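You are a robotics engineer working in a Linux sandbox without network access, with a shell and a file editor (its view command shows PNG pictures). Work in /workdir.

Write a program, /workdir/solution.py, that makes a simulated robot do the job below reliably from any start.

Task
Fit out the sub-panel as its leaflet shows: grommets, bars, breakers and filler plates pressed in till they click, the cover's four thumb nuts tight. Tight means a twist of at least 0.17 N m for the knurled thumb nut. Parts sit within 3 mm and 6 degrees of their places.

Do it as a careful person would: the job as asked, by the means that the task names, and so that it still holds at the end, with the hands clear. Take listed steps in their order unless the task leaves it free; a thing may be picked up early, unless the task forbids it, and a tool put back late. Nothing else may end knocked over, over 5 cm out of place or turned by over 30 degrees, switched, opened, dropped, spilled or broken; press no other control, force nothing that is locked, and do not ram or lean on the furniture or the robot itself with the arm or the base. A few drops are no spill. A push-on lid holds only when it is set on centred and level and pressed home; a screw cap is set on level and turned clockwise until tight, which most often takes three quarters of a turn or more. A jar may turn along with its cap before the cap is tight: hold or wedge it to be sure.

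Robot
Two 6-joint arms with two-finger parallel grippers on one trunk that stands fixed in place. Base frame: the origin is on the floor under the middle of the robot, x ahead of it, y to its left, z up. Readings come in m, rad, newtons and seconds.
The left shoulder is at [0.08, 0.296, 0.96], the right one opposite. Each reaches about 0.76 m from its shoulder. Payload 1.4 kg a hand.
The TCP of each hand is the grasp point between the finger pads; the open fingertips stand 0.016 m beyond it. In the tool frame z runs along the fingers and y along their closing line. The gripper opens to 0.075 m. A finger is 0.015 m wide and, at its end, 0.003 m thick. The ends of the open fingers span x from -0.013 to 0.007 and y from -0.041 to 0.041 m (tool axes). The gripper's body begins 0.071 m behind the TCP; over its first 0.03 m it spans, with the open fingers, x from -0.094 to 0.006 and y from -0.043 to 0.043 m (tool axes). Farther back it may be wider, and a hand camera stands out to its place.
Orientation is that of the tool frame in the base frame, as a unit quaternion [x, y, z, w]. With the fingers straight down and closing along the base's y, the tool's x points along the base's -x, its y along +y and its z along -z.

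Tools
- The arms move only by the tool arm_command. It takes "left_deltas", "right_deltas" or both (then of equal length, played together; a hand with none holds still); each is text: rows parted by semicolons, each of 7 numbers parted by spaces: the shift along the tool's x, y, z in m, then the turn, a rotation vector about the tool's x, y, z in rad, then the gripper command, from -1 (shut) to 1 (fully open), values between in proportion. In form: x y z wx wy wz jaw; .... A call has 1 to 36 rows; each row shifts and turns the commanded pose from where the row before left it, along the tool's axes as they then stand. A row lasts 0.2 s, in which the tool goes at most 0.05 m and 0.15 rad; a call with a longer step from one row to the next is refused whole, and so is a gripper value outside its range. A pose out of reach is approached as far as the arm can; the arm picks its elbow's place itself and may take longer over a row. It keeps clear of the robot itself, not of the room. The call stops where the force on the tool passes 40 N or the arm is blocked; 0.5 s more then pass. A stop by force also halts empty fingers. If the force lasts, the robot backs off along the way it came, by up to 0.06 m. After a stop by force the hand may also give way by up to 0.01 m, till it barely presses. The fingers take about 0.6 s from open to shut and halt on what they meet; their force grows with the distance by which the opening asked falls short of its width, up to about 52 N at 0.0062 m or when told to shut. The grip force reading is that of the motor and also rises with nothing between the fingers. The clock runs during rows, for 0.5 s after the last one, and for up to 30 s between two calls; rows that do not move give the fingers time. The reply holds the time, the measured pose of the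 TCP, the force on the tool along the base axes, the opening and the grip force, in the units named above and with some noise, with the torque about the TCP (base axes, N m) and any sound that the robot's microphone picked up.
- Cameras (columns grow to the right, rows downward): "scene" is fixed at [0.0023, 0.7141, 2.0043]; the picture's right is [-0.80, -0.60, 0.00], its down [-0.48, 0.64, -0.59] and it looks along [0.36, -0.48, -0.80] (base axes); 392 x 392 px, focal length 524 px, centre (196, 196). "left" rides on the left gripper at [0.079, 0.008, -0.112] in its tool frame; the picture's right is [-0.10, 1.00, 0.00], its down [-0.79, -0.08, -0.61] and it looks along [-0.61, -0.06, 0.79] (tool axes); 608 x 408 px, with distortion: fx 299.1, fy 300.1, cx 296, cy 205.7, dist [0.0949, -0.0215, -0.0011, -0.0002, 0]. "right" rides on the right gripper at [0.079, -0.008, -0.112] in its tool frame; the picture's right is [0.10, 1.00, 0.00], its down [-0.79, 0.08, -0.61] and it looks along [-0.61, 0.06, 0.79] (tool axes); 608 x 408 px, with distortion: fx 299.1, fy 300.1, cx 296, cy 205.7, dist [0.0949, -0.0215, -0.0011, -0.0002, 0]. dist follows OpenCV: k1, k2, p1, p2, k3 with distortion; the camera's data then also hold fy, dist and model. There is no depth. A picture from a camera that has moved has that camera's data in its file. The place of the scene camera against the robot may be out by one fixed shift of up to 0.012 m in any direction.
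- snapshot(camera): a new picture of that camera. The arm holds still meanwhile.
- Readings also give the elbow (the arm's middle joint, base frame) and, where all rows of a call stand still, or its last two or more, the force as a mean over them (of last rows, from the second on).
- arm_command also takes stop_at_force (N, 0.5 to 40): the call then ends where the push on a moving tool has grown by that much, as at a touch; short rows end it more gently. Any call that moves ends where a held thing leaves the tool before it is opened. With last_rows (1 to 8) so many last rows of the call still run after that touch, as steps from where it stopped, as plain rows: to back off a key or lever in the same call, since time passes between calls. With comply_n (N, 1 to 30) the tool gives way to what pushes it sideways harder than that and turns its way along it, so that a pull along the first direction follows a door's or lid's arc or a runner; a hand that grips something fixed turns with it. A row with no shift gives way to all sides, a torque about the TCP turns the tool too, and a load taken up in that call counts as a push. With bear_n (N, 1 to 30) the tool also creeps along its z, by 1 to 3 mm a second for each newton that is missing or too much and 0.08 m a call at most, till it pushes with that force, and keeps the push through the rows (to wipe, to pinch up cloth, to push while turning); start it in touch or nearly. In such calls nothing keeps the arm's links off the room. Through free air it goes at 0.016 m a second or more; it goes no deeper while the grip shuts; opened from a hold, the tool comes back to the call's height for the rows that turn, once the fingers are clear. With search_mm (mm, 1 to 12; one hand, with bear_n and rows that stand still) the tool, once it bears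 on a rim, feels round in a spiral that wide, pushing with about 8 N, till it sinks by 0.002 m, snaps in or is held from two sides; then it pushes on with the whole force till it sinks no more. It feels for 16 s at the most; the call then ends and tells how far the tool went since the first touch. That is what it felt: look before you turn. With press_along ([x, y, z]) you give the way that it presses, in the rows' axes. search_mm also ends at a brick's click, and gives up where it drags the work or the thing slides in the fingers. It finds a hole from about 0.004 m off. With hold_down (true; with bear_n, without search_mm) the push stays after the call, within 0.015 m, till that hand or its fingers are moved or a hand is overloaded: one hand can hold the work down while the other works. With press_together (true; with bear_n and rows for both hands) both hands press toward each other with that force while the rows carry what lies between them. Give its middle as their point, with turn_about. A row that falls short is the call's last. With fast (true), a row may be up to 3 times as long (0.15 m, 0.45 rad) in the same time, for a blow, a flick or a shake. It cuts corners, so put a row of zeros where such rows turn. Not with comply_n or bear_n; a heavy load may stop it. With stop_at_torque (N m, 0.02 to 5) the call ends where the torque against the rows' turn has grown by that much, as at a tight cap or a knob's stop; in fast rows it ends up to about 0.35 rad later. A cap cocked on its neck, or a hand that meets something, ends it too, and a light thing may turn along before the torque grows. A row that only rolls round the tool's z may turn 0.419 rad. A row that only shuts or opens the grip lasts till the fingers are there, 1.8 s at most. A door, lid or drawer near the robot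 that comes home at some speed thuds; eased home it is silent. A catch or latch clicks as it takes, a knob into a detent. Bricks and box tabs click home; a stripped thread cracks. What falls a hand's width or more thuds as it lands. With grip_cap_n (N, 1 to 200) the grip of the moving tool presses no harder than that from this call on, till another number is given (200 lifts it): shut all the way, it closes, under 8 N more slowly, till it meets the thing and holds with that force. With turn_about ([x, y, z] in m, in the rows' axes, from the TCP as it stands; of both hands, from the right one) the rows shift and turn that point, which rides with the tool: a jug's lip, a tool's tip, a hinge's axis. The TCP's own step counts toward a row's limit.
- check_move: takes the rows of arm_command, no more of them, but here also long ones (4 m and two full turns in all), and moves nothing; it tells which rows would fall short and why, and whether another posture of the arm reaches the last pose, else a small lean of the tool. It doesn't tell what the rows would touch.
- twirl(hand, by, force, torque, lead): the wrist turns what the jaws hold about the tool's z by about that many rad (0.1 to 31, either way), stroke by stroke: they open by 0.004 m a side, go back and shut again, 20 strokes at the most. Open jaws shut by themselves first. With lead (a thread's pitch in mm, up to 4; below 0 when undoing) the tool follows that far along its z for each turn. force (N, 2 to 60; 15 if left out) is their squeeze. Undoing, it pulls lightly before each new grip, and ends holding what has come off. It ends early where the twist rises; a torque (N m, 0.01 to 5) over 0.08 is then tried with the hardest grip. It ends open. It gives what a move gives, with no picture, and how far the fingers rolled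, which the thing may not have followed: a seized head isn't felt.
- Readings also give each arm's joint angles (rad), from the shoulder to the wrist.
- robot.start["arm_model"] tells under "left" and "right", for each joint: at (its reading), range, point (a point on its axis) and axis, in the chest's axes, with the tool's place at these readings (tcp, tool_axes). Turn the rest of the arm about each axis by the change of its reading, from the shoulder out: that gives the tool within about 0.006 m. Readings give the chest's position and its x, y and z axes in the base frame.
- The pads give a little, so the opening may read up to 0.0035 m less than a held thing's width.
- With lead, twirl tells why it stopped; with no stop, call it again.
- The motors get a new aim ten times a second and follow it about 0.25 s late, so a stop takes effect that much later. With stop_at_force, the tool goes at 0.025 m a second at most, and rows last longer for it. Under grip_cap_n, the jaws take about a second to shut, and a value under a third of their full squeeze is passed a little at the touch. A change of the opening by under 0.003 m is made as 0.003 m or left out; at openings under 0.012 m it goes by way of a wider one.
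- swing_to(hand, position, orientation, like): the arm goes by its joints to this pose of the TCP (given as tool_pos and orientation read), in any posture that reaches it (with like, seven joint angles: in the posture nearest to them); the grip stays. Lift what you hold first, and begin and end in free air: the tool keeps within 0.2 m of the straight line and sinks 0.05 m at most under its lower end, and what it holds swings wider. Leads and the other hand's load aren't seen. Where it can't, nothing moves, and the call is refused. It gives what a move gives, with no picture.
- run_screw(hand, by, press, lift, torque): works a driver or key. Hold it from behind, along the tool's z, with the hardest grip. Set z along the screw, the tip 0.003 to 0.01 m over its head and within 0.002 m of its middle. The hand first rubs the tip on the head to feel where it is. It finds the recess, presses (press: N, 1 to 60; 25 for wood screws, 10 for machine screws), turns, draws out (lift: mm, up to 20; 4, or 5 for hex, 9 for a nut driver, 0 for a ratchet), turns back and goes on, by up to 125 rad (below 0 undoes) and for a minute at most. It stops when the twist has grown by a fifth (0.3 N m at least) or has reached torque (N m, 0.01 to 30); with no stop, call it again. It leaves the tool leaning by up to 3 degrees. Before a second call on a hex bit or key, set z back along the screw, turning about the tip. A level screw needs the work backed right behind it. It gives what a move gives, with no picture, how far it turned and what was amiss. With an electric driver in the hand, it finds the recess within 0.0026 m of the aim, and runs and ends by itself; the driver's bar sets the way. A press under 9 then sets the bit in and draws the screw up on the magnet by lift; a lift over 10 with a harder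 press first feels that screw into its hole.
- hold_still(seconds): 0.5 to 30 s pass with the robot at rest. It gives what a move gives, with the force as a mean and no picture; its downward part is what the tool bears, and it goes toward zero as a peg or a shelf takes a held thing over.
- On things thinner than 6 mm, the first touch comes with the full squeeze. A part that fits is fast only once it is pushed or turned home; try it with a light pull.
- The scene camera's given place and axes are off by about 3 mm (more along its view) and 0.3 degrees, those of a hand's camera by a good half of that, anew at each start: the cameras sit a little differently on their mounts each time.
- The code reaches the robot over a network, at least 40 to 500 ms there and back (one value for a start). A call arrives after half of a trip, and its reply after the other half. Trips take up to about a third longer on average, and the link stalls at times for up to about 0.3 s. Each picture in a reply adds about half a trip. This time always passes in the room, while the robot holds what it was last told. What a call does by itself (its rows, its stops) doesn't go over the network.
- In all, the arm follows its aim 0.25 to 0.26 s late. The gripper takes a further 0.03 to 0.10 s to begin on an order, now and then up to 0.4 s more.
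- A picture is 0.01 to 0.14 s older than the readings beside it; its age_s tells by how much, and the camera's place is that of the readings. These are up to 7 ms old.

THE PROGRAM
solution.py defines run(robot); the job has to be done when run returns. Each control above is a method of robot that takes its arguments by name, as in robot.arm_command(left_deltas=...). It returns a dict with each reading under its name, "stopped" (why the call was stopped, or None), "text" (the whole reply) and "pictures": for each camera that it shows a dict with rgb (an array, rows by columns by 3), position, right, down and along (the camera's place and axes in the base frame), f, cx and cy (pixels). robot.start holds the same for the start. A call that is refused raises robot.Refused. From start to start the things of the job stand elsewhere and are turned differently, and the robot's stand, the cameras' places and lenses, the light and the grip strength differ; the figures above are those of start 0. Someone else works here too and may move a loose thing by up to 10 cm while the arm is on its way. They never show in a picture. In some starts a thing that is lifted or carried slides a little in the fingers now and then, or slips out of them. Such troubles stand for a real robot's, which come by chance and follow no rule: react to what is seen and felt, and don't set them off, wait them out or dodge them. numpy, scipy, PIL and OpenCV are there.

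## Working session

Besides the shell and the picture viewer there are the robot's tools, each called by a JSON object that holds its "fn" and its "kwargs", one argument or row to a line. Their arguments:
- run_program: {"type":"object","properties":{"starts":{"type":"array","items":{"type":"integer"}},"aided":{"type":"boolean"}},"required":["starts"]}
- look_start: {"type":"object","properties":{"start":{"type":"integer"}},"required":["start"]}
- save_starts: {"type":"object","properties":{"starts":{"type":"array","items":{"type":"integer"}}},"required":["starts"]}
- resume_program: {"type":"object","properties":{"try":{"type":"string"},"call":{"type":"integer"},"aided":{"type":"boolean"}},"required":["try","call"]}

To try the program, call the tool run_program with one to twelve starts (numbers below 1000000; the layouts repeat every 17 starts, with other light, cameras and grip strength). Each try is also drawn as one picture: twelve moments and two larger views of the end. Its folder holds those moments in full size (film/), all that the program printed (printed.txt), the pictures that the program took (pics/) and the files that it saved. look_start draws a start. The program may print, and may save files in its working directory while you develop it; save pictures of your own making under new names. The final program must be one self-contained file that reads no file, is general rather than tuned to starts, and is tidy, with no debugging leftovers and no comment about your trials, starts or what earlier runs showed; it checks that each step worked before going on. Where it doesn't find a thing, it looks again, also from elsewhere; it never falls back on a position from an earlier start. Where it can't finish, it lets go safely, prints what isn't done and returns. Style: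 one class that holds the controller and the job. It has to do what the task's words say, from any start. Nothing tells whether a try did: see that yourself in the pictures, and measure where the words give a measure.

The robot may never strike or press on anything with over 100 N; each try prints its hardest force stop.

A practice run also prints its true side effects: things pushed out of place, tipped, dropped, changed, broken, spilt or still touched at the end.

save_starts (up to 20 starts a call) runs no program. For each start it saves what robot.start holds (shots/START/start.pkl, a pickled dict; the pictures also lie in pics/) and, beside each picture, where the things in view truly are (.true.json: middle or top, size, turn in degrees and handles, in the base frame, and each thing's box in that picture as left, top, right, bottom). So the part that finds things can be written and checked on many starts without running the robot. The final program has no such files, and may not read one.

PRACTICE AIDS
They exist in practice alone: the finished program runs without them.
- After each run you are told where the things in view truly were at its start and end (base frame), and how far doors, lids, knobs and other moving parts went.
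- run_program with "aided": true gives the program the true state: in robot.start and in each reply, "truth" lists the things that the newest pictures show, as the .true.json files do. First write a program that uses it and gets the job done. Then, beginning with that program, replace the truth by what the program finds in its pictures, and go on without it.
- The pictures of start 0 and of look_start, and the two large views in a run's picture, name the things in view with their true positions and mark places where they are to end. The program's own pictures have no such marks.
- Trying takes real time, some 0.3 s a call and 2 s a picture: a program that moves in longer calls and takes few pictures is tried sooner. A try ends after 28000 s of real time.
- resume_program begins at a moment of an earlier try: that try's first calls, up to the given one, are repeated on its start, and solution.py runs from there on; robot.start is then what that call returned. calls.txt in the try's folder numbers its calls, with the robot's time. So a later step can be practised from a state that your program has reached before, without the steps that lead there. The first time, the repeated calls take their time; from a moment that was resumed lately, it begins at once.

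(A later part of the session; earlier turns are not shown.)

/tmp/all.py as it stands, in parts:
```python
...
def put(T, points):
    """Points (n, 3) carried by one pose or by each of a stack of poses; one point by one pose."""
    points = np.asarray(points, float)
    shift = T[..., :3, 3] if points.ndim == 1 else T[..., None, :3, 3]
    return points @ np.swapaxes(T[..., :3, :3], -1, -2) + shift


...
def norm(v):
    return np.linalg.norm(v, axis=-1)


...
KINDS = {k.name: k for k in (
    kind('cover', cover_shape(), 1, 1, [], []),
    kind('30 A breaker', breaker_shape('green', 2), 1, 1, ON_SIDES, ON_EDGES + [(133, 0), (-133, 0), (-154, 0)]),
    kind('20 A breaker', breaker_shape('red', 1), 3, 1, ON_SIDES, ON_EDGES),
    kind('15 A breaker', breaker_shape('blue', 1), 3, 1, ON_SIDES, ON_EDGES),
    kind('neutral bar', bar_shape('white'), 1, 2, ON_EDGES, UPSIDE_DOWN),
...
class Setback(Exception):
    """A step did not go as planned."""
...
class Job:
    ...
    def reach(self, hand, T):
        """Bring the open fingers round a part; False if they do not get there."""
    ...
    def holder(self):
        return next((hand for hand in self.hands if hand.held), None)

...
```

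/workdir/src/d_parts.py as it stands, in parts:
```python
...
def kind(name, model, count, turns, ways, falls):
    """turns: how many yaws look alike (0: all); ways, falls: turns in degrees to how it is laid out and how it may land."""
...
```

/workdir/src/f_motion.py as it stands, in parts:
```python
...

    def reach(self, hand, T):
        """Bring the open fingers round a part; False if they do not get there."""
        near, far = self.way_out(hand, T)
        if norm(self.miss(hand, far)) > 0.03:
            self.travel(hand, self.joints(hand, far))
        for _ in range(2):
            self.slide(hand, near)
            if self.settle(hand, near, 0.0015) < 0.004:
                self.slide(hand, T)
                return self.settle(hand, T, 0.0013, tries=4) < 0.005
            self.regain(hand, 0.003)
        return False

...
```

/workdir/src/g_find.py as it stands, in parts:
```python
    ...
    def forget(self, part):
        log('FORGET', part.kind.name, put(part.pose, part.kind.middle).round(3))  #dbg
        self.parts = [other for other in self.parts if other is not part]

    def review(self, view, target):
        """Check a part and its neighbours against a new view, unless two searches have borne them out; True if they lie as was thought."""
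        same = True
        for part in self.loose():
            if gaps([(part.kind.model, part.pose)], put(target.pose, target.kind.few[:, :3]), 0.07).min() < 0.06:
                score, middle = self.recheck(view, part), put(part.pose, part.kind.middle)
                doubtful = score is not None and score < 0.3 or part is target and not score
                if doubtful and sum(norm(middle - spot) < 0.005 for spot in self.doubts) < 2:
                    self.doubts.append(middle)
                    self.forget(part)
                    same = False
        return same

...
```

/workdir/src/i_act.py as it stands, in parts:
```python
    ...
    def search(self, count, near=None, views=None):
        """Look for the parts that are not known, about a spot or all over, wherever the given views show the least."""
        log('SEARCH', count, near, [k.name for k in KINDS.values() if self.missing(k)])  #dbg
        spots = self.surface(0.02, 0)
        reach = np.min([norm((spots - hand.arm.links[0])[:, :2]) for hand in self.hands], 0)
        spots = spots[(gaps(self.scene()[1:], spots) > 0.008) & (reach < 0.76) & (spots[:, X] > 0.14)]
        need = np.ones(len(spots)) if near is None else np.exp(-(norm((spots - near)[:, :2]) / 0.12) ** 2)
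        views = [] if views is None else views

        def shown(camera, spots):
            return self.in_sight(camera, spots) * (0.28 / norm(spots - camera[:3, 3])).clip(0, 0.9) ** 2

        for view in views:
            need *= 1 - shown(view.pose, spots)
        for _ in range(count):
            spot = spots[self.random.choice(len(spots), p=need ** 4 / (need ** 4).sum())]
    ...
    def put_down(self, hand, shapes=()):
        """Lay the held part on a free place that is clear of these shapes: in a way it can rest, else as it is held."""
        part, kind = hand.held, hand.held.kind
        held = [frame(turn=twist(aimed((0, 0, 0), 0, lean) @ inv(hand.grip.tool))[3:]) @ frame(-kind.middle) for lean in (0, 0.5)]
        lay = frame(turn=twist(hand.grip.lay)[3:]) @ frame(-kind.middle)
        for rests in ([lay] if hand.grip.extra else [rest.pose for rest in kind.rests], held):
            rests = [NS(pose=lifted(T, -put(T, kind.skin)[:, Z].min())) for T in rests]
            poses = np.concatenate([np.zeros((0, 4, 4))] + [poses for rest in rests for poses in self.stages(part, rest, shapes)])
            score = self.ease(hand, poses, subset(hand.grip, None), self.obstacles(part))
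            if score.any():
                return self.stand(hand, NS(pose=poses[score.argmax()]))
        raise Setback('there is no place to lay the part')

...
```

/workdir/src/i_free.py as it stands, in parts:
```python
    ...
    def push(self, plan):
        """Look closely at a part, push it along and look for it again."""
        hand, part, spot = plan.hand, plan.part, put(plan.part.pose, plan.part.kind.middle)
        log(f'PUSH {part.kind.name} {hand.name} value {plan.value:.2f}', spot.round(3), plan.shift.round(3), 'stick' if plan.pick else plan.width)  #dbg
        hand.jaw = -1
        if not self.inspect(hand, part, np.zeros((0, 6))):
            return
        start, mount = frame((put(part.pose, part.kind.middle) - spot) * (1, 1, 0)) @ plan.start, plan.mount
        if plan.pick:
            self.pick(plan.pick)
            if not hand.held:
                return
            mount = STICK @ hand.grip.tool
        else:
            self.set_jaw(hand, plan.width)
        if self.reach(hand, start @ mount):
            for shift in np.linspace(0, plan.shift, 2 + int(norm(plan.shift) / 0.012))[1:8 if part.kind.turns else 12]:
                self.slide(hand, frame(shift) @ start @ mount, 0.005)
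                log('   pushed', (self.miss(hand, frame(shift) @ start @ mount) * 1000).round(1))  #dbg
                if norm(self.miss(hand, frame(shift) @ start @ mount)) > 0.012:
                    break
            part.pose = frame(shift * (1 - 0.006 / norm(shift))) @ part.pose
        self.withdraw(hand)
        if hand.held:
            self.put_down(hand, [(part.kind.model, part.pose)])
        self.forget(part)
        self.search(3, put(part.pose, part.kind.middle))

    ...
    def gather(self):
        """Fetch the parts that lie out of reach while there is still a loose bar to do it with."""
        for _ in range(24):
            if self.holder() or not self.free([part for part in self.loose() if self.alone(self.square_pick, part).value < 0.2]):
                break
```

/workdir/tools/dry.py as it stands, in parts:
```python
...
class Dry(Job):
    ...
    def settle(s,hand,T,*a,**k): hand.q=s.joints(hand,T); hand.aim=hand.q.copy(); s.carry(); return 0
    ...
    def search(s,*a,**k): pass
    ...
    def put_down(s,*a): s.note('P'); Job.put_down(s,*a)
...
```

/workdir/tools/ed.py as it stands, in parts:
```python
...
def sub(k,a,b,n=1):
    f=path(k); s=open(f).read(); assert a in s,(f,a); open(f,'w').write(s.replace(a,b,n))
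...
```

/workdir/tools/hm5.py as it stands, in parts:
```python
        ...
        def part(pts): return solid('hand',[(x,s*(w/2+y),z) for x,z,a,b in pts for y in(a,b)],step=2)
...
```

```bash
cd /workdir; cat tools/dry.py tools/full.py tools/dbg.py tools/clumsy.py tools/build.py tools/par tools/sg tools/rs tools/ed.py; cat tools/dev.py; df -h . | tail -1; du -sh runs
```

```text
from dev import *
import resource
import dev; vars(dev)['seek']=lambda *a,**k:NS(score=0,count=0,T=np.eye(4))
class Dry(Job):
    def note(s,t): s.trace.append(t)
    def send(s,hand,aims,**o):
        aims=np.array(aims); sl=slack(hand.arm,aims)
        hand.aim=aims[-1].copy(); hand.q=hand.aim.copy()
        if not hand.held: hand.width=(hand.jaw+1)/2*FULL_OPENING
        s.carry()
    def move(s,hand,postures,step=0.04,free=True,**o):
        k=np.vstack([hand.q,postures]); path=np.vstack([np.linspace(a,b,2+int(np.abs(b-a).max()/0.05)) for a,b in zip(k,k[1:])])
        who=[f.f_code.co_name for f in (sys._getframe(i) for i in range(1,5))]
        if who[0]=='travel':
            r=s.room_along(hand,path).min()
            if r<0.002: s.note('[%s room %.0f]'%(who[1],r*1000))
        sl=slack(hand.arm,path).min()
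        if sl<-0.02: s.note('[%s/%s slack %.2f]'%(who[1],who[2],sl))
        s.send(hand,[k[-1]])
    def settle(s,hand,T,*a,**k): hand.q=s.joints(hand,T); hand.aim=hand.q.copy(); s.carry(); return 0
    def look(s,hand,tag=''): s.carry(); return NS(pose=s.tool(hand)@s.camera_mount(hand))
    def review(s,*a): return True
    def identify(s,*a): return False
    def recheck(s,*a): return 1
    def seen_pose(s,view,thing,pose,*a): return pose
    def search(s,*a,**k): pass
    def fit_held(s,view,hand): return True
    def check_ends(s,*a): pass
    def take(s,hand,part,grip):
        s.reach(hand,part.pose@grip.tool)
        hand.held,hand.grip=part,NS(**vars(grip),seen=False,lay=part.pose); hand.width=grip.width; hand.jaw=-1; r=s.random.normal(size=3)
        hand.grip.tool=grip.tool@frame(PAD)@frame((r[0]*0.001,0,r[1]*0.001),(0,r[2]*0.02,0))@frame(-PAD); s.carry(); return True
    def pick(s,plan): s.note('%s%02d%s'%(plan.hand.name[0],getattr(plan,'value',0)*99,'~' if plan.grip.extra else '')); Job.pick(s,plan)
    def forget(s,part): pass
    def push(s,plan): s.note('<%s %s%s %.2f %s>'%(plan.part.kind.name[-4:],plan.hand.name[0],' stick' if plan.pick else int(plan.width*1000),plan.value,(plan.shift[:2]*1000).round())); Job.push(s,plan)
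    def hand_over(s,hand,step): s.note('h'); Job.hand_over(s,hand,step)
    def stand(s,hand,step): s.note('s'); Job.stand(s,hand,step)
    def put_down(s,*a): s.note('P'); Job.put_down(s,*a)
    def push_home(s,hand,seat):
        T=s.hover(hand,seat); s.slide(hand,T); s.leave(hand,s.panel@seat,0.005); return True
    lay_cover=push_home
    def start_nut(s,hand,seat): return s.push_home(hand,seat)
    def wind(s,nut):
        a=s.best_arc(nut); s.note('a%d/%.0f'%(len(a.tools)*3,np.degrees(np.arccos(-a.tools[0,Z,Z])))); s.rest(s.other(a.hand)); a.hand.jaw=0
        s.travel(a.hand,s.joints(a.hand,lifted(a.tools[0],0.04))); return True
def loaded(s,cls=Dry):
    J=cls(NS(start=records(sorted(glob.glob(f'/workdir/runs/03[478]_start{s%100}'))[-1].split('/')[-1],'files')[0][2],Refused=KeyError)); J.panel,E,P=pickle.load(open(f'/workdir/data/lay_{s}.pkl','rb'))
    for h,e in zip(J.hands,E): h.errors=e; h.q=J.home(h); h.aim=h.q.copy()
    J.parts=[NS(kind=KINDS[n],pose=T,fitted=False) for n,T in P]; J.bounds=[(BACKDROP,J.panel)]; J.misfit=lambda v,s:0*s[:,0]; J.lay_out([]); J.trace=[]
    return J
def dry(s,tasks=range(19)):
    J=loaded(s); line=[]; t=time.process_time()
    for i,tk in enumerate(LEAFLET):
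        J.trace=[]; c=[p for p in J.loose() if p.kind is tk.kind]
        if not c: J.parts.append(NS(kind=tk.kind,pose=J.panel@tk.seat,fitted=True)); line.append('%d:--'%i); continue
        try:
            if i not in tasks: raise StopIteration
            J.step(tk)
        except (Setback,StopIteration) as e:
            c=[J.holder().held] if J.holder() else c
            if i in tasks: J.note('FAIL(%s %s)'%(str(e)[:12],[put(p.pose,p.kind.middle).round(2)[:2].tolist() for p in c]))
            c[0].pose,c[0].fitted=J.panel@tk.seat,True
            for h in J.hands: h.held=None; h.q=J.home(h); h.aim=h.q.copy()
        if i in tasks: line.append('%d:%s'%(i,''.join(J.trace)))
    print(s,'%.0fs %dMB'%(time.process_time()-t,resource.getrusage(0).ru_maxrss//1000),*line,flush=True)
if __name__=='__main__':
    for s in eval(sys.argv[1]): dry(s,eval(sys.argv[2]) if len(sys.argv)>2 else range(19))
import traceback
def trial(*a):
    try: trial_(*a)
    except Exception: log('CRASH',traceback.format_exc()); print('crash')
    import resource; log('mem',resource.getrusage(0).ru_maxrss//1000,'cpu',_time.process_time())
def trial_(robot,tasks,J=None):
    if J is None: J=Job(Recorder(robot)); J.survey()
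    bad=[]
    for i in tasks:
        tk=LEAFLET[i]
        checkpoint(J,'task %d'%i)
        t=_time.process_time(); ok=J.do(tk); log('RESULT',i,tk.kind.name,tk.place,ok,'tries',J.mishaps+1,'cpu %.0f'%(_time.process_time()-t))
        if not ok:
            bad.append(i)
            if len(bad)>1 or i==12: break
            try:
                J.recover()
                if J.holder(): J.put_down(J.holder())
            except Setback: break
    J.clear_away()
    checkpoint(J,'end'); print('undone',bad)

def run(robot): trial(robot,range(19))
import pickle as _pickle, time as _time
np.set_printoptions(suppress=True,linewidth=200)
_out=None; _rec=None; _n=[0,0.0]
def log(*a):
    global _out
    _out=_out or open('log.txt','w'); print('[%d %.0f]'%tuple(_n),*a,file=_out,flush=True)
class Recorder:
    def __init__(s,robot):
        s.r=robot; s.Refused=robot.Refused; s.start=robot.start; s.f=open('rec.pkl','wb'); s.keep('start',{},robot.start)
    def keep(s,name,k,r):
        _pickle.dump((name,k,{a:({c:{x:y for x,y in p.items() if x!='rgb'} for c,p in b.items()} if a=='pictures' else b) for a,b in r.items()}),s.f); s.f.flush()
        _n[1]=r.get('time',_n[1])
    def __getattr__(s,name):
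        def call(**k):
            if _n[1]>6000: raise SystemError('out of time')
            r=getattr(s.r,name)(**k); _n[0]+=1; s.keep(name,k,r); return r
        return call
_views=[]
def keep(J,view,tag):
    name=lambda p:p.kind.name
    _pickle.dump(dict(call=_n[0],tag=tag,hand=view.hand.name,pose=view.pose,f=view.f,centre=view.centre,rgb=cv2.imencode('.png',view.rgb)[1],valid=np.packbits(view.valid),whole=np.packbits(view.whole),panel=J.panel,
        parts=[(name(p),p.pose) for p in J.parts],mount=J.camera_mount(view.hand),hands=[(h.name,J.tool(h),h.width,[i for i,p in enumerate(J.parts) if p is h.held]) for h in J.hands]),open('views.pkl','ab'))
    log('   view',len(_views),tag); _views.append(0)
import io as _io, base64 as _b64, zlib as _zlib
def _statics():
    out={}
    for n,k in KINDS.items():
        out['k'+n]=k
        for i,r in enumerate(k.rests): out['r%d'%i+n]=r
    for i,t in enumerate(LEAFLET): out['t%d'%i]=t
    return out
def checkpoint(J,tag=''):
    ids={id(v):k for k,v in _statics().items()}
    class P(_pickle.Pickler):
        def persistent_id(s,o): return ids.get(id(o))
    b=_io.BytesIO(); P(b).dump({k:v for k,v in vars(J).items() if k not in('robot','reading','views')})
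    open(f'state_{_n[0]}.txt','w').write(_b64.b64encode(_zlib.compress(b.getvalue())).decode()); log('CHECKPOINT',_n[0],tag)
def restore(robot,blob,n=0):
    S=_statics()
    class U(_pickle.Unpickler):
        def persistent_load(s,k): return S[k]
    J=Job.__new__(Job); vars(J).update(U(_io.BytesIO(_zlib.decompress(_b64.b64decode(blob)))).load()); J.robot=robot; J.reading=robot.start if robot else None; J.views=[]; _n[0]=n
    return J
CLUMSY=[(0.481,-0.184),(0.464,0.018),(0.473,-0.026)]; OTHERS=[(0.559,-0.084),(0.52,-0.032),(0.431,-0.025),(0.474,-0.083),(0.36,-0.136)]
_travel=Job.travel
def _drop(s,hand,where):
    log('DROPTEST',where,hand.held.kind.name,s.tool(hand)[:3,3].round(3))
    hand.jaw=min(1,2*(hand.width+0.02)/FULL_OPENING-1); s.command(hand,np.zeros((3,6))); hand.jaw=-1; s.command(hand,np.zeros((5,6))); s.check_hold(hand)
def travel(s,hand,goal):
    on=hand.held and not s.other(hand).held and hand.held.kind.name!='cover' and s.mishaps==0 and norm(s.panel[:2,3]-CLUMSY).min()<norm(s.panel[:2,3]-OTHERS).min()
    r=np.random.default_rng(_n[0]).uniform()
    over=lambda: gaps([(PANEL,s.panel)],(s.tool(hand)[:3,3]*(1,1,0)+(0,0,0.75))[None],0.05)[0]<0.03
    if on and r<0.22 and not over():
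        s.slide(hand,s.tool(hand,s.raised(hand,s.tool(hand),0.3*r))); _drop(s,hand,'early')
    _travel(s,hand,goal)
    if on and r>0.8 and (not over() or hand.held.kind.name in('thumb nut','filler plate')): _drop(s,hand,'late')
Job.travel=travel
import glob,sys,re
src=''.join(open(f).read() for f in sorted(glob.glob('/workdir/src/[a-y]_*.py')))
def final():
    return ''.join(l for l in src.splitlines(True) if not l.rstrip().endswith('#dbg'))
if __name__=='__main__':
    if sys.argv[1:]==['final']: out=final()
    else: out=src+'\n'+open('/workdir/tools/dbg.py').read()+'\n'+(open(sys.argv[1]).read() if len(sys.argv)>1 else '')
    compile(out,'s','exec'); open('/workdir/solution.py','w').write(out)
#!/bin/bash
# par script listA listB [args]
export OMP_NUM_THREADS=1 OPENBLAS_NUM_THREADS=1; cd /workdir/tools
timeout ${TO:-560} python3 -u $1 "$2" $4 $5 > /tmp/a.txt 2>&1 & timeout ${TO:-560} python3 -u $1 "$3" $4 $5 > /tmp/b.txt 2>&1; wait; cat /tmp/a.txt /tmp/b.txt
#!/usr/bin/env python3
# sg RUN task[,task..] | from to : compact log
import sys,glob,re
f=glob.glob(f'/workdir/runs/{sys.argv[1]}*/log.txt')[0]
L=[(int(m[1]),m[2]) for l in open(f) if (m:=re.match(r'\[(\d+) \d+\] (.*)',l))]
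if len(sys.argv)>3: spans=[(int(sys.argv[2]),int(sys.argv[3]))]
else:
    spans=[]
    for t in sys.argv[2].split(','):
        i=next(i for i,(n,s) in enumerate(L) if s.endswith('task '+t) and 'CHECK' in s)
        j=next((n for n,s in L[i:] if s.startswith('RESULT')),L[-1][0]); spans.append((L[i][0]+(t!='0')*0,j))
for a,b in spans:
    out=[];view=''
    for n,s in L:
        if not a<=n<=b: continue
        s=re.sub(r'\s+',' ',s.strip()).replace('[ ','[').replace(' ]',']')
        w=s.split()[0]
        if w=='view': view=s.split()[1]; continue
        if w in('settle','panel','held','local','recheck','wiggled','identify','CHECKPOINT','stroke','nut','twist','regain','reply:','offered','RESULT') or w=='thrust' and 'False' in s: continue
        if w=='travel':
            r=int(s.split('room')[1].split()[0])
            if r<-3: out.append(f'T{r}')
            continue
        if w=='closed':
            x=s.split(); 
            if abs(float(x[1])-float(x[3])+1.2)>3: out.append(f'closed {x[1]}/{x[3]}')
            continue
        if w=='down': s='dn '+s.split('|')[-2].strip()
        s=s.replace(' breaker','').replace('depth ','d').replace('value ','v').replace('then ','>').replace('thumb ','')
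        s=re.sub(r'\[0?(-?0?\.\d{1,3})\d* (-?)0?(\.\d{1,3})\d* [\d.]+\]',r'(\1 \2\3)',s)
        if w=='SEARCH': s='SEARCH '+s.split()[1]
        if w=='thrust': s='click'+s.split()[1]
        if w=='FORGET': s='FORGET'+s[6:]+' v'+view
        if w in('pick','SETBACK','FAILED','hand','stand','ASIDE','PUSH'): s=f'\n{n} '+s
        out.append(s[:125])
    lines=' | '.join(out).replace(' | \n','\n').split('\n'); key=lambda l:re.sub(r'[-\d.]+','',l); prev=None;k=0
    for l in lines+['']:
        if key(l)==prev and l: k+=1; continue
        if k: print(f'    ... {k} more alike')
        k=0; prev=key(l)
        if l: print(l[:420])
#!/bin/bash
# rs RUN : tries per task
cd /workdir; for d in runs/$1_*; do echo -n "${d#runs/} "; grep "RESULT [0-9]" $d/log.txt | awk '{ if ($(NF-4)!="True" || $(NF-2)!=1) printf "%s:%s/%s ", $4, $(NF-4), $(NF-2)}'; grep -h "mem [0-9]" $d/log.txt; done
import glob
def path(k): return sorted(glob.glob(f'/workdir/src/{k}*.py'))[0]
def sub(k,a,b,n=1):
    f=path(k); s=open(f).read(); assert a in s,(f,a); open(f,'w').write(s.replace(a,b,n))
def cut(k,a,b,new):
    f=path(k); s=open(f).read(); i=s.index(a); j=s.index(b,i+1) if b else len(s); open(f,'w').write(s[:i]+new+s[j:])
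import pickle, glob, sys, time
import build,os
open('/tmp/all.py','w').write(build.src); exec(compile(build.src,'/tmp/all.py','exec'))
np.set_printoptions(suppress=True,linewidth=200)
def log(*a):
    if os.environ.get('V'): print(*a)
def draw(v, items, scale=2, crop=None, gamma=1):
    im = cv2.resize((255*(v.rgb/255.)**gamma).astype(np.uint8), None, fx=scale, fy=scale, interpolation=cv2.INTER_CUBIC)
    for uv, col in items:
        for p in uv: cv2.circle(im, tuple(int(x) for x in np.round(((p + 0.5) * scale - 0.5) * 8)), 6, col, -1, cv2.LINE_AA, 3)
    if crop is not None: 
        c=[int(max(0,x)*scale) for x in crop]; im = im[c[1]:c[3], c[0]:c[2]]
    return np.ascontiguousarray(cv2.rotate(im, cv2.ROTATE_180)[..., ::-1])
def sheet(ims,cols,out='/tmp/m.png',labels=None):
    H=max(i.shape[0] for i in ims);W=max(i.shape[1] for i in ims)
    ims=[cv2.copyMakeBorder(i,0,H-i.shape[0],0,W-i.shape[1],0) for i in ims]
    for i,l in zip(ims,labels or []): cv2.putText(i,str(l),(3,13),0,0.42,(0,255,255),1)
    while len(ims)%cols: ims.append(np.zeros_like(ims[0]))
    cv2.imwrite(out,np.vstack([np.hstack(ims[i:i+cols]) for i in range(0,len(ims),cols)]))
def tcp(last,h): return frame(last[h+'_tool_pos'],Rotation.from_quat(last[h+'_orientation']).as_rotvec())
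def records(run,pics=False):
    out=[]; f=open(f'/workdir/runs/{run}/rec.pkl','rb')
    while True:
        try: out.append(pickle.load(f))
        except (EOFError,pickle.UnpicklingError): break
    if pics:
        files={c:sorted(glob.glob(f'/workdir/runs/{run}/pics/*_{c}.png'),key=lambda f:int(f.split('/')[-1].split('_')[0])) for c in('left','right','scene')}
        for i,r in enumerate(out):
            for c,p in r[2].get('pictures',{}).items():
                p['file']=files[c].pop(0)
                if pics==True or i==0: load(p)
    return out
def load(p):
    if 'rgb' not in p: p['rgb']=cv2.imread(p['file'])[...,::-1]
    return p
def topmap(J,hi=(),k=420):
    im=np.full((int(0.62*k),int(1.3*k),3),(150,180,200),np.uint8); px=lambda P:np.c_[(0.62-P[:,1])*k,(0.8-P[:,0])*k]
    for m,T in J.scene()[1:]:
        for s in sorted(m.solids,key=lambda s:put(T,s.pts)[:,2].max()):
            cv2.fillConvexPoly(im,cv2.convexHull((px(put(T,s.pts))*8).astype(np.int32)),list(PAINTS.values())[s.paint][::-1],cv2.LINE_AA,3)
    for P in hi: cv2.circle(im,tuple(px(P[None])[0].astype(int)),5,(255,0,255),-1)
    for h in J.hands: cv2.circle(im,tuple(px(np.array([[0.06,0.3*h.side]]))[0].astype(int)),int(0.67*k),(0,0,0),1)
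    return im
def keep(*a): pass
def checkpoint(*a): pass
def kept(run):
    out=[]; f=open(glob.glob(f'/workdir/runs/{run}*/views.pkl')[0],'rb')
    while True:
        try: out.append(NS(**pickle.load(f)))
        except (EOFError,pickle.UnpicklingError): return out
def opened(v):
    if v.rgb.ndim<3:
        v.rgb=cv2.imdecode(v.rgb,1); H,W=v.rgb.shape[:2]; v.size=np.array([W,H]); v.log=np.log(cv2.GaussianBlur(v.rgb.astype(np.float32),(0,0),0.8)+20)
        v.valid,v.whole=[np.unpackbits(a)[:H*W].reshape(H,W)>0 for a in(v.valid,v.whole)]
    return v
def overlay(v,scale=1,crop=None,gamma=0.7,marks=True):
    opened(v); b=inv(v.pose); things=[(PANEL,b@v.panel)]+[(KINDS[n].model,b@T) for n,T in v.parts]; hs=[x for n,T,w,_ in v.hands for x in hand_shapes(w,b@T,PALM)]
    items=[(outline(v,m,T,[t for t in things if t[1] is not T]+hs).uv[::2 if scale<2 else 1],(0,255,0) if m is PANEL else (255,0,255)) for m,T in things] if marks else []
    return draw(v,items,scale,crop,gamma)
def state(run,call):
    G=globals()
    if 'restore' not in G:
        s=open('/workdir/tools/dbg.py').read(); exec(s[s.index('import io as _io'):].replace('def checkpoint','def _cp'),G); G['_pickle']=pickle; G['_n']=[0,0]
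    return restore(None,open(glob.glob(f'/workdir/runs/{run}*/state_{call}.txt')[0]).read())
def states(run): return sorted(int(f.split('_')[-1][:-4]) for f in glob.glob(f'/workdir/runs/{run}*/state_*.txt'))
/dev/vda        252G  8.2G   73G  11% /
6.5G	runs
```

```bash
cd /workdir; tools/rs 041; tools/sg 041_start34 2 | head -50; grep -n "PUSH" -A22 runs/041_start34/log.txt | cut -c1-170 | head -70
```

```text
041_start34 2:False/7 8:True/2 [1857 4150] mem 463 cpu 453.073061953
041_start37 0:True/2 4:True/2 5:False/7 6:True/2 7:True/2 8:False/7 10:True/3 11:False/7 [1226 3690] mem 431 cpu 849.805567815
041_start40 1:False/7 2:True/7 3:False/7 4:False/7 [946 2601] mem 511 cpu 947.307570817
041_start42 4:False/7 6:True/2 8:False/7 9:True/2 10:True/2 11:False/7 [1076 2868] mem 455 cpu 618.436233246
041_start43 2:True/3 11:True/2 15:True/4 [1771 4147] mem 309 cpu 229.776163022
041_start45 1:True/2 2:True/2 3:True/2 4:True/2 7:True/2 8:False/7 9:True/2 12:True/2 14:True/2 16:False/7 17:True/2 18:False/7 [2155 5176] mem 364 cpu 492.368909894
041_start47 8:True/3 [1461 3354] mem 287 cpu 141.125606031
041_start48 3:True/2 4:True/3 16:False/7 18:False/7 [1663 4448] mem 334 cpu 501.13559888
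122 SETBACK hole 3 no grommet within reach | SEARCH 8
142 SETBACK hole 3 no grommet within reach | SEARCH 12 | found nut (.424 -.024) 0.70 3419 | found nut (.406 .025) 0.71 2676 | found nut (.417 -.185) 0.71 2342 | found nut (.515 .398) 0.71 2081
173 SETBACK hole 3 no grommet within reach | SEARCH 12 | found nut (.405 .026) 0.68 4744 | found nut (.515 .397) 0.75 4216 | found nut (.423 -.023) 0.69 2485
204 SETBACK hole 3 no grommet within reach | SEARCH 12 | found cover (.522 -.45) 0.62 125216 | found 30 A (.527 .289) 0.48 32604 | found 20 A (.611 .144) 0.46 27368 | found 20 A (.662 .398) 0.68 19541 | found 15 A (.633 .221) 0.66 15937 | found 15 A (.492 .113) 0.49 14055 | found 15 A (.727 .213) 0.59 11808 | found 20 A (.533 .208) 0.46 6830 | found filler plate (.438 .433) 0.60 16440 | found filler plate (.39 .089) 
235 SETBACK hole 3 no grommet within reach | SEARCH 12 | found cover (.521 -.451) 0.59 274441 | found 20 A (.611 .143) 0.53 30202 | found 30 A (.528 .288) 0.53 27366 | found 20 A (.535 .204) 0.51 25558 | found 20 A (.663 .397) 0.66 18092 | found 15 A (.635 .22) 0.62 17612 | found 15 A (.492 .113) 0.56 14159 | found 15 A (.727 .212) 0.51 12915 | found neutral bar (.441 .188) 0.74 23501 | found filler plate (.438 .431)
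267 PUSH grommet left v0.12 (.712 .031) (.001 .038) stick | pushed [-0.3 1.3 0.6] | pushed [-0.6 -1.3 0.2] | pushed [-0. -1.7 -0.3] | pushed [0. -1. -0.1] | FORGET grommet (.712 .065) v91 | SEARCH 3 | found grommet (.711 .063) 0.79 971
307 PUSH grommet left v0.45 (.711 .063) (.022 .051) stick | FORGET grommet (.711 .064) v98 | SEARCH 3
354 SETBACK hole 3 no grommet within reach | SEARCH 12 | found cover (.521 -.451) 0.52 218422 | found 30 A (.527 .289) 0.56 36287 | found 20 A (.663 .397) 0.67 27576 | found 15 A (.635 .221) 0.51 23742 | found 20 A (.612 .143) 0.41 13663 | found 15 A (.729 .213) 0.61 11012 | found 15 A (.491 .112) 0.58 5857 | found ground bar (.359 -.009) 0.68 15417 | found filler plate (.438 .433) 0.56 8415 | found neutral bar (.441
386 SETBACK hole 3 no grommet within reach
386 pick neutral bar left d1 v0.36 >hand over ease 0.83 (.441 .19)
366:[267 815] PUSH grommet left value 0.12 [0.712 0.031 0.751] [0.001 0.038 0.   ] stick
367-[267 815]    travel left way 0 room 4 ends [16. 16.]
368-[269 850]    panel 0.72 531 [-1.3  0.8 -0.3  2.4  4.2  1.2] [-1.2  0.7 -0.3  2.4  4.   1.2]
369-[269 850]    view 88 inspect
370-[269 850]    recheck grommet 0.82 76/464 [0.3 1.3 0. ] [-0. -0. -0.]
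371-[269 850]    travel left way 1 room 6 ends [16. 16.]
372-[272 860]    view 89 inspect
373-[272 860]    recheck 30 A breaker 0.58 399/1374 [-0.3  0.5 -2.9] [1. 1. 1.]
374-[272 860]    recheck filler plate 0.86 62/526 [-0.3  0.8 -0. ] [ 0.  0. -8.]
375-[272 860]    recheck ground bar 0.93 150/836 [-0.4  0.7 -0. ] [ 0.  0. -1.]
376-[272 860]    identify ground bar [-840.    0.]
377-[272 860]    travel left way 0 room 6 ends [16. 16.]
378-[275 865]    settle 1.5/1 1.2/0 [-0.   1.2  0.5]
379-[276 866]    settle 1.1/1 [0.3 1.1 1.1]
380-[277 867]    closed 9.9 of 11.0 51.8
381-[279 869]    view 90 held
382-[279 869]    held 0.90 105 [-0.   0.  -0.4  1.9  1.1 -3.8]
383-[279 869]    travel left way 5 room 6 ends [16. 16.]
384-[284 883]    settle 1.3/-2 1.6/-2 1.5/-5 1.3/-0 [ 1.2  0.6 -0.1]
385-[289 890]    settle 1.7/-1 1.6/-2 2.0/2 1.9/7 [0.  0.8 2.4]
386-[290 891]    pushed [-0.3  1.3  0.6]
387-[291 893]    pushed [-0.6 -1.3  0.2]
388-[292 894]    pushed [-0.  -1.7 -0.3]
--
406:[307 934] PUSH grommet left value 0.45 [0.711 0.063 0.751] [0.022 0.051 0.   ] stick
407-[307 934]    travel right way 0 room 6 ends [16. 16.]
408-[308 952]    travel left way 0 room 6 ends [16. 16.]
409-[310 958]    panel 0.57 617 [-0.5  0.5  2.3  6.6 -9.   2.3] [-0.5  0.5  2.2  6.5 -8.9  2.3]
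410-[310 958]    view 95 inspect
411-[310 958]    recheck grommet 0.84 79/464 [-0.1  0.2  0.1] [-0. -0.  0.]
412-[310 958]    travel left way 1 room 6 ends [16. 16.]
413-[312 962]    view 96 inspect
414-[312 962]    recheck ground bar 0.88 128/836 [ 1.6  1.  -0.1] [-0. -0.  4.]
415-[312 962]    identify ground bar [-867.    0.]
416-[312 962]    travel left way 0 room 6 ends [16. 16.]
417-[314 966]    settle 1.1/-1 [-1.1 -0.1 -1. ]
418-[315 967]    settle 1.0/1 [-1.  -0.4  1. ]
419-[316 968]    closed 9.9 of 11.0 51.7
420-[318 970]    view 97 held
421-[318 970]    held 0.90 94 [ 0.  -0.  -0.4  1.8  1.  -2.7]
422-[318 970]    travel left way 4 room 2 ends [16. 13.]
423-[328 989]    settle 3.6/-3 1.9/0 2.0/3 2.7/3 1.7/-2 2.0/-3 2.0/-3 1.8/-1 [2.3 1.1 3.4]
424-[329 990]    regain [ -1. -17.   4.  -7.   1.   1.] None
425-[334 997]    settle 3.5/-8 1.0/-2 0.7/2 1.9/6 0.4/2 [-0.4  0.2  1.6]
426-[339 1004]    settle 4.6/-2 3.0/-4 2.1/-2 2.2/2 [2.7 1.  4.2]
427-[340 1006]    travel left way 3 room 3 ends [16. 16.]
428-[344 1017]    settle 2.6/1 1.7/2 0.2/0 [-0.2  0.2  0.3]
```

```bash
cd /workdir/tools; cat > /tmp/e.py <<'EOF'
from ed import *
sub('f','''    def reach(self, hand, T):
        """Bring the open fingers round a part; False if they do not get there."""''','''    def reach(self, hand, T, within=0.005):
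        """Bring the hand in among the parts; False if it does not get there."""''')
sub('f',"self.settle(hand, near, 0.0015) < 0.004:","self.settle(hand, near, 0.0015) < within:")
sub('f',"return self.settle(hand, T, 0.0013, tries=4) < 0.005","return self.settle(hand, T, 0.0013, tries=4) < within")
sub('i_free',"if self.reach(hand, start @ mount):","if self.reach(hand, start @ mount, 0.009):")
sub('g','''        self.parts = [other for other in self.parts if other is not part]
''','''        self.parts = [other for other in self.parts if other is not part]
        self.doubts.append(put(part.pose, part.kind.middle))
''')
sub('g','''                    self.doubts.append(middle)
''','')
sub('i_act','''        need = np.ones(len(spots)) if near is None else np.exp(-(norm((spots - near)[:, :2]) / 0.12) ** 2)
''','''        hints = np.reshape(self.doubts if near is None else near, (-1, 1, 3))
        need = np.exp(-(norm((spots - hints)[..., :2]) / 0.12) ** 2).max(0, initial=0.6 * (near is None))
''')
sub('i_act','''        raise Setback('there is no place to lay the part')''','''        if not shapes:
            raise Setback('there is no place to lay the part')
        self.put_down(hand)''')
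sub('i_free','''        for _ in range(24):
            if self.holder()''','''        for count in range(24):
            if count % 4 == 0 and any(map(self.missing, KINDS.values())):
                self.search(8)
            if self.holder()''')
EOF
PYTHONPATH=. python3 /tmp/e.py; sed -i 's/    def identify(s,\*a): return False/    def identify(s,*a): return False\n    def read_paints(s,*a): return None/' dry.py
cd /workdir; grep -h DROPTEST runs/041_start37/log.txt runs/041_start45/log.txt | cut -c1-100; tools/sg 041_start37 5 | cut -c1-330
```

```text
[312 728] DROPTEST early 30 A breaker [0.344 0.039 0.964]
[485 1405] DROPTEST early 20 A breaker [0.495 0.289 0.8  ]
[581 1600] DROPTEST early 20 A breaker [0.351 0.067 0.983]
[939 2736] DROPTEST late 15 A breaker [0.391 0.108 0.813]
[1057 3001] DROPTEST late 15 A breaker [0.379 0.115 0.919]
[117 262] DROPTEST early grommet [0.459 0.308 0.851]
[444 884] DROPTEST early neutral bar [0.522 0.509 0.794]
[520 1039] DROPTEST early ground bar [ 0.287 -0.014  1.   ]
[693 1344] DROPTEST early 20 A breaker [0.536 0.418 0.847]
[769 1485] DROPTEST late 20 A breaker [0.284 0.003 0.972]
[956 2134] DROPTEST early 15 A breaker [0.568 0.293 0.901]
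[1399 3048] DROPTEST early thumb nut [0.308 0.087 0.803]
[1728 3847] DROPTEST early thumb nut [0.294 0.056 0.85 ]
[1912 4454] DROPTEST early filler plate [0.289 0.242 0.813]
[1992 4614] DROPTEST late filler plate [ 0.473 -0.102  0.882]
288 pick 30 A left d1 v0.34 >hand over ease 0.77 (.476 .233)
298 hand over left d1 v0.44 | seat right d0 v0.97 | DROPTEST early 30 A (.344 .039) | FORGET 30 A (.373 .082) v55
314 SETBACK slots 1 and 2 the part has left the fingers | SEARCH 3
322 SETBACK slots 1 and 2 no 30 A within reach | SEARCH 12 | found 15 A (.38 .214) 0.62 31649 | found 15 A (.443 .103) 0.59 28485 | found 15 A (.569 .104) 0.57 26204 | found 20 A (.501 .32) 0.48 22173 | found 20 A (.605 .227) 0.62 17779 | found 20 A (.622 -.045) 0.51 7131
    ... 1 more alike
383 SETBACK slots 1 and 2 no 30 A within reach | SEARCH 12 | found cover (.531 -.562) 0.47 87140 | found 15 A (.568 .104) 0.62 57022 | found 15 A (.442 .103) 0.64 46335 | found 20 A (.5 .319) 0.47 27487 | found 15 A (.38 .214) 0.53 19213 | found 20 A (.604 .229) 0.54 14629 | found 20 A (.62 -.044) 0.44 6060 | found nut (.369 .16
415 SETBACK slots 1 and 2 no 30 A within reach | SEARCH 12 | found cover (.53 -.562) 0.49 179757 | found 20 A (.5 .321) 0.55 46365 | found 20 A (.603 .227) 0.58 41560 | found 15 A (.441 .104) 0.61 36934 | found 15 A (.568 .105) 0.59 29770 | found 15 A (.379 .214) 0.58 19745 | found 20 A (.62 -.043) 0.60 7723 | found filler plate
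445 SETBACK slots 1 and 2 no 30 A within reach | SEARCH 12 | found cover (.53 -.562) 0.51 172457 | found 15 A (.569 .104) 0.62 79909 | found 15 A (.442 .104) 0.57 47888 | found 20 A (.499 .319) 0.56 27696 | found 20 A (.603 .227) 0.63 26056 | found 15 A (.378 .215) 0.55 15871 | found 20 A (.621 -.044) 0.61 4465 | found nut (.379
474 SETBACK slots 1 and 2 no 30 A within reach
474 pick 20 A left d1 v0.39 >hand over ease 0.98 (.499 .319)
```

```bash
cd /workdir; for d in runs/03[2-9]_* runs/04[01]_*; do [ -f $d/log.txt ] || continue; n=$(grep -c "held thing left\|left the fingers" $d/log.txt); t=$(grep -c DROPTEST $d/log.txt); r=$(grep -c "RESULT" $d/log.txt); echo -n "${d#runs/}:$n/$t/$r  "; done; echo; for d in runs/03[2-9]_* runs/041_start{34,40,43,47,48}; do grep -H "held thing left\|left the fingers" -B2 $d/log.txt 2>/dev/null| cut -c6-170; done | head -60
```

```text
032_start10:2/0/12  032_start11:4/0/13  032_start6:0/0/19  032_start8:2/0/19  033_start8:0/0/3  034_start17:0/0/0  034_start18:0/0/0  034_start19:0/0/0  034_start20:0/0/0  034_start21:0/0/0  034_start22:0/0/0  034_start23:0/0/0  034_start24:0/0/0  034_start25:0/0/0  034_start26:0/0/0  034_start27:0/0/0  034_start28:0/0/0  037_start29:0/0/15  037_start30:0/0/19  037_start31:0/0/12  037_start32:2/0/13  037_start33:0/0/3  037_start35:0/0/9  037_start36:0/0/19  037_start39:2/0/9  038_start23:0/0/13  038_start29:0/0/19  038_start31:2/0/15  038_start32:0/0/19  038_start33:0/0/19  038_start35:1/0/19  038_start36:0/0/19  038_start39:1/0/19  041_start34:1/0/19  041_start37:7/5/12  041_start40:0/0/5  041_start42:2/2/12  041_start43:0/0/19  041_start45:10/10/19  041_start47:2/0/19  041_start48:0/0/19  
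032_start10/log.txt-[1099 2346]    travel left way 1 room -18 ends [-2. 16.]
032_start10/log.txt-[1100 2363]    reply:   ['stops so far']
032_start10/log.txt:[1101 2366]    reply: stopped in row 13 (left hand): the held thing left the tool; the comma  ['stops so far']
032_start10/log.txt:[1101 2366] SETBACK slot 7 stopped in row 13 (left hand): the held thing left the tool; the commanded pose is now the measured one
032_start11/log.txt-[259 414]    settle 0.8/1 [0.7 0.3 0.5]
032_start11/log.txt-[260 415]    closed 22.0 of 22.0 52.2
032_start11/log.txt:[261 417]    reply: stopped in row 7 (left hand): the held thing left the tool; the comman  
032_start11/log.txt:[261 417] SETBACK the white seat stopped in row 7 (left hand): the held thing left the tool; the commanded pose is now the measured one

032_start11/log.txt-[569 922]    travel right way 1 room 5 ends [16. 16.]
032_start11/log.txt-[570 926]    travel left way 1 room 5 ends [16. 16.]
032_start11/log.txt:[571 927]    reply: stopped in row 1 (right hand): the held thing left the tool; the comma thud 
032_start11/log.txt:[571 927] SETBACK slot 6 stopped in row 1 (right hand): the held thing left the tool; the commanded pose is now the measured one
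032_start8/log.txt-[1481 2952]    reply:   ['stops so far']
032_start8/log.txt-[1481 2952]    nut gripped 22.3
032_start8/log.txt:[1482 2957]    reply: stopped in row 18 (right hand): the held thing left the tool; the comm  ['stops so far']

032_start8/log.txt-[1633 3348]    reply:   ['stops so far']
032_start8/log.txt-[1633 3348]    nut gripped 22.3
032_start8/log.txt:[1634 3351]    reply: stopped in row 10 (left hand): the held thing left the tool; the comma  ['stops so far']
037_start32/log.txt-[1738 3281] hand over left depth 1 value 0.28
037_start32/log.txt-[1738 3281]    travel left way 1 room 1 ends [13. 16.]
037_start32/log.txt:[1739 3283]    reply: stopped in row 5 (left hand): the held thing left the tool; the comman  
037_start32/log.txt:[1739 3283] SETBACK slot 7 stopped in row 5 (left hand): the held thing left the tool; the commanded pose is now the measured one
037_start39/log.txt-[1016 2114]    view 133 search
037_start39/log.txt-[1016 2114]    travel left way 1 room 6 ends [16. 16.]
037_start39/log.txt:[1017 2118]    reply: stopped in row 16 (left hand): the held thing left the tool; the comma  
037_start39/log.txt:[1017 2118] SETBACK slot 6 stopped in row 16 (left hand): the held thing left the tool; the commanded pose is now the measured one
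038_start31/log.txt-[607 1598]    settle 2.3/1 2.2/1 0.9/-1 [-0.9  0.  -0.7]
038_start31/log.txt-[608 1600]    closed 48.3 of 50.0 55.7
038_start31/log.txt:[609 1603]    reply: stopped in row 8 (left hand): the held thing left the tool; the comman  
038_start31/log.txt:[609 1603] SETBACK slot 4 stopped in row 8 (left hand): the held thing left the tool; the commanded pose is now the measured one
038_start35/log.txt-[1013 2345]    nut gripped 22.5
038_start35/log.txt-[1014 2349]    twist 0.34/0.23
038_start35/log.txt:[1015 2352]    reply: stopped in row 9 (left hand): the held thing left the tool; the comman  
038_start39/log.txt-[1075 2342]    nut gripped 22.6
038_start39/log.txt-[1076 2347]    twist 0.21/0.13
038_start39/log.txt:[1077 2349]    reply: stopped in row 10 (right hand): the held thing left the tool; the comm  
041_start34/log.txt-[1300 3046]    settle 1.8/-1 1.8/-1 1.8/-1 2.2/-2 2.2/1 [1.4 1.4 2.1]
041_start34/log.txt-[1301 3047]    nut gripped 22.4
041_start34/log.txt:[1302 3050]    reply: stopped in row 10 (right hand): the held thing left the tool; the comm  
041_start47/log.txt-[455 1038]    settle 2.5/0 1.6/-1 1.9/-2 1.4/-1 [-0.   2.1  1. ]
041_start47/log.txt-[456 1040]    closed 48.1 of 50.0 57.3
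041_start47/log.txt:[457 1042]    reply: stopped in row 7 (right hand): the held thing left the tool; the comma  
041_start47/log.txt:[457 1042] SETBACK slot 6 stopped in row 7 (right hand): the held thing left the tool; the commanded pose is now the measured one
```

```bash
cd /workdir; tools/sg 041_start43 2,11,15 | cut -c1-300; echo; tools/sg 041_start47 8 | cut -c1-300; echo;  tools/sg 041_start34 8 | cut -c1-300
```

```text
136 ASIDE 30 A left v0.99 extra 0 (.437 .339)
    ... 1 more alike
179 PUSH grommet left v0.29 (.658 .045) (.001 .156) stick | pushed [-0.6 -2.5 1.6] | pushed [-2.5 -2.2 0.1] | pushed [-0.8 -1.3 0.5] | pushed [0.2 -1.7 -0.5] | pushed [-1.4 0.1 -0.7] | pushed [-0.1 -2. 0.2] | pushed [-0.5 -2.6 -0.2] | pushed (.4 -.2) | pushed [-2.5 -1.6 0.7] | pushed [-1.2 -1.1 0.1]
226 SETBACK hole 3 no grommet within reach | SEARCH 8
246 SETBACK hole 3 no grommet within reach | SEARCH 12 | found nut (.302 -.199) 0.56 3011 | found nut (.408 .255) 0.67 3226 | found grommet (.656 .163) 0.77 1615
277 pick grommet left d1 v0.20 >seat ease 0.54 (.656 .163) | seat left d0 v0.58 | dn 1.0 -0.0 1.7 | click14
325 pick neutral bar left d1 v0.44 >hand over ease 0.87 (.354 .169)
823 pick 15 A left d2 v0.05 >hand over ease 0.78 (.652 .302)
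831 hand over left d1 v0.10 | seat right d0 v0.90 | ends [9, 16]
845 SETBACK slot 8 the is held end for end
845 stand right d1 v0.20
853 pick 15 A left d0 v0.39 >seat ease 0.80 (.301 -.054) | seat left d0 v0.68 | ends [34, 16] | ends [32, 14] | dn -1.5 3.6 0.2 | click20
893 pick cover right d0 v0.94 >seat ease 0.97 (.5 -.387)
wound 6.2 True
1231 SETBACK stud 3 no nut within reach | SEARCH 8
    ... 1 more alike
1283 SETBACK stud 3 no nut within reach | SEARCH 12 | found nut (.349 .081) 0.61 2114 | found nut (.379 .013) 0.65 1875
1315 pick nut right d0 v0.98 >seat ease 1.00 (.349 .081) | seat right d0 v1.00 | dn -0.8 0.5 5.7 | arc right 240 lean 0 | wound 6.2 True
1452 pick nut left d0 v0.86 >seat ease 0.92 (.378 .014)

425 pick 20 A left d1 v0.16 >hand over ease 0.71 (.306 .06) | closed 0.0/50.0 | FORGET 20 A (.306 .058) v61
434 SETBACK slot 6 the fingers missed the part | SEARCH 3 | found 20 A (.307 -.023) 0.44 19852
440 pick 20 A right d1 v0.20 >hand over ease 0.88 (.307 -.023)
457 SETBACK slot 6 stopped in row 7 (right hand): the held thing left the tool; the commanded pose is now the measured one | FORGET 20 A (.307 -.022) v65 | SEARCH 3 | found 20 A (.319 -.021) 0.57 33808
466 pick 20 A left d1 v0.03 >hand over ease 0.89 (.319 -.021)
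478 hand over left d1 v0.04 | seat right d0 v0.80 | ends [46, 17] | ends [50, 12] | dn -0.4 -0.2 3.5 | click25
530 pick 15 A left d0 v0.30 >seat ease 0.92 (.389 .155)

605 SETBACK slot 6 no 20 A within reach | SEARCH 8 | found 20 A (.533 .165) 0.62 30376
623 pick 20 A left d2 v0.07 >hand over ease 0.98 (.533 .165)
633 hand over left d1 v0.12 | seat right d0 v0.80 | ends [36, 9] | ends [36, 7] | dn -0.8 1.6 0.1 | click25
683 pick 15 A left d1 v0.11 >seat ease 0.76 (.489 .108)
```

```bash
cd /workdir/tools; ./par dry.py "[17,19,21,23,25,27,29,31,33]" "[18,20,22,24,26,28,30,32,123]" | cut -c1-420
```

```text
17 60s 188MB 0:r65 1:r73 2:<mmet l stick 0.13 [ 0. 38.]>l00Ps<mmet l stick 0.62 [22. 51.]>l00Psl57Psl10sr78 3:l43h 4:r97 5:l57 6:l36 7:l27h 8:l18h 9:r37 10:l15h 11:l02sl21h 12:r45sr89 13:l98a231/6 14:r85a99/42 15:r85a240/6 16:l75a66/48 17:r37sr50 18:l35sr70
19 22s 188MB 0:r78 1:r78 2:r73 3:l37h 4:l19h 5:r32h 6:l40 7:l30h 8:l18h 9:r49 10:l26h 11:l24sr48 12:r60 13:l99a237/0 14:r96a168/18 15:r99a240/0 16:-- 17:l30sr60 18:l44sr87
21 34s 188MB 0:l78 1:r75 2:l30 3:l17h 4:l45h 5:l31h 6:l45 7:l57 8:l37 9:l17sl45 10:l13hh 11:l12hh 12:r93 13:l99a240/6 14:r89a105/36 15:r99a240/6 16:l78a102/42 17:l27 18:l35sr70
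23 36s 188MB 0:l78 1:r56 2:l18sr78 3:l18~Psl46h 4:l46h 5:l36h 6:l50 7:l28h 8:l18h 9:l50 10:r09h 11:l16hh 12:r48sr96 13:l99a240/0 14:r91a231/6 15:r97a240/0 16:l37a228/12 17:l39 18:l41sr87
25 29s 188MB 0:l78 1:r78 2:l68 3:l97 4:l37h 5:l28sl72 6:l25sl49 7:l31h 8:l19h 9:l49 10:l22h 11:l14hh 12:r96 13:l99a240/0 14:r96a141/24 15:r99a240/0 16:r43a132/30 17:l28 18:l39sr77
27 24s 188MB 0:r78 1:r78 2:r46 3:l36h 4:l41sr98 5:l38h 6:l24h 7:l29h 8:l21h 9:l49 10:l21h 11:l20h 12:r48sr96 13:l99a240/0 14:r96a156/24 15:r99a240/0 16:l93a135/30 17:l35 18:l46
29 37s 188MB 0:r78 1:r66 2:r46 3:r24h 4:l19h 5:l37h 6:l42 7:l27h 8:l18h 9:l21h 10:l21h 11:l08sl20h 12:r97 13:l99a240/6 14:r96a144/18 15:r99a240/0 16:r75a99/36 17:l29sr59 18:l43sr86
31 136s 228MB 0:r78 1:l77 2:r68 3:l35~Ps< nut r11 0.34 [ -1. -96.]><late l11 0.15 [  2. 156.]><late l11 0.33 [ 1. 76.]>r99Ps< nut r11 0.20 [  -2. -196.]>< nut r11 0.35 [ -1. -76.]>< nut l stick 0.11 [  -1. -118.]>l00Ps< nut l stick 0.28 [ -1. -96.]>l00Psl25h 4:-- 5:l34h 6:l29h 7:l41sr85 8:l25h 9:l20h 10:l27h 11:l18sr52 12:r99 13:r99a240/0 14:r99a237/0 15:r89a240/0 16:l96a216/12 17:r65 18:l24sr94
33 27s 228MB 0:l78 1:r18 2:r14 3:l44h 4:l36h 5:l20h 6:l46 7:l29h 8:l18h 9:l24h 10:l26h 11:l20h 12:r48sr96 13:l99a240/0 14:r80a228/12 15:l92a240/0 16:l73a231/6 17:l47 18:l38sr87
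18 72s 132MB 0:r58 1:r64 2:r69 3:l59~Psl36h 4:l36h 5:l21sl54 6:l18h 7:l23h 8:l37Psl99Psl04hh 9:l18h 10:l20h 11:l06sl19h 12:r85 13:l96a207/12 14:r85a84/42 15:r99a240/0 16:l75a45/48 17:r52 18:l35sr70
20 27s 136MB 0:r78 1:r78 2:r76 3:l46h 4:l46h 5:r27sr71 6:l26h 7:l38h 8:r10sr49 9:l26h 10:l18h 11:l12sl26h 12:r74 13:r99a240/6 14:r93a147/18 15:r99a240/0 16:-- 17:r62 18:r59
22 36s 136MB 0:r78 1:r75 2:r73 3:l17h 4:l29h 5:l34h 6:l22h 7:l16hh 8:l05sl25h 9:l23h 10:l21h 11:l21h 12:r96 13:l98a234/6 14:r93a114/30 15:r94a240/0 16:r28a87/48 17:r52 18:l39sr77
24 22s 136MB 0:r78 1:r78 2:r78 3:l22~Psl98 4:l35h 5:l30h 6:l24h 7:r27sr69 8:-- 9:l23sr46 10:l27h 11:l22h 12:r96 13:l99a240/0 14:r93a123/30 15:r97a240/6 16:l85a96/36 17:l28sr56 18:l27sr77
26 26s 136MB 0:l78 1:l56 2:-- 3:l43h 4:l35h 5:l26sl66 6:l46 7:l23h 8:l11hh 9:l44 10:l13sl36 11:l06sl24h 12:r93 13:l99a240/0 14:r89a111/36 15:r99a240/6 16:l85a108/42 17:r53 18:l35sr70
28 26s 136MB 0:l78 1:l78 2:r06 3:l36h 4:l37h 5:l28sl72 6:l49 7:l69 8:l19h 9:l49 10:l24h 11:l23sr54 12:r48sr96 13:l99a240/0 14:r96a138/24 15:r99a240/0 16:r52hPsr13ha147/24 17:r46 18:l39sr77
30 23s 172MB 0:l78 1:l72 2:r55 3:l52~Psl17h 4:l44h 5:l21h 6:r18h 7:l23sr72 8:l15sr50 9:l44 10:l15h 11:l13h 12:r97 13:l99a240/6 14:r96a153/18 15:r99a240/0 16:l89a117/36 17:l31sr61 18:l44sr87
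32 21s 172MB 0:l78 1:r78 2:l37 3:l98 4:l32h 5:l77 6:l51 7:l72 8:l18h 9:l22h 10:l19sl51 11:l14h 12:r48sr96 13:l99a240/0 14:r98a228/12 15:r94a240/0 16:r32sl98a234/6 17:l49 18:l40sr87
123 46s 172MB 0:l78 1:r56 2:l16sr78 3:l46h 4:l46h 5:l36h 6:l51 7:l28h 8:l19h 9:l18hh 10:r05h 11:r03sr47 12:r48sr96 13:l99a240/0 14:r91a231/6 15:r96a240/0 16:l40a225/12 17:l39 18:l40sr87
```

```bash
cd /workdir; python3 tools/build.py tools/full.py; tail -5 solution.py; rm -rf src_bak_042; cp -r src src_bak_042
```

```text
            except Setback: break
    J.clear_away()
    checkpoint(J,'end'); print('undone',bad)

def run(robot): trial(robot,range(19))
```

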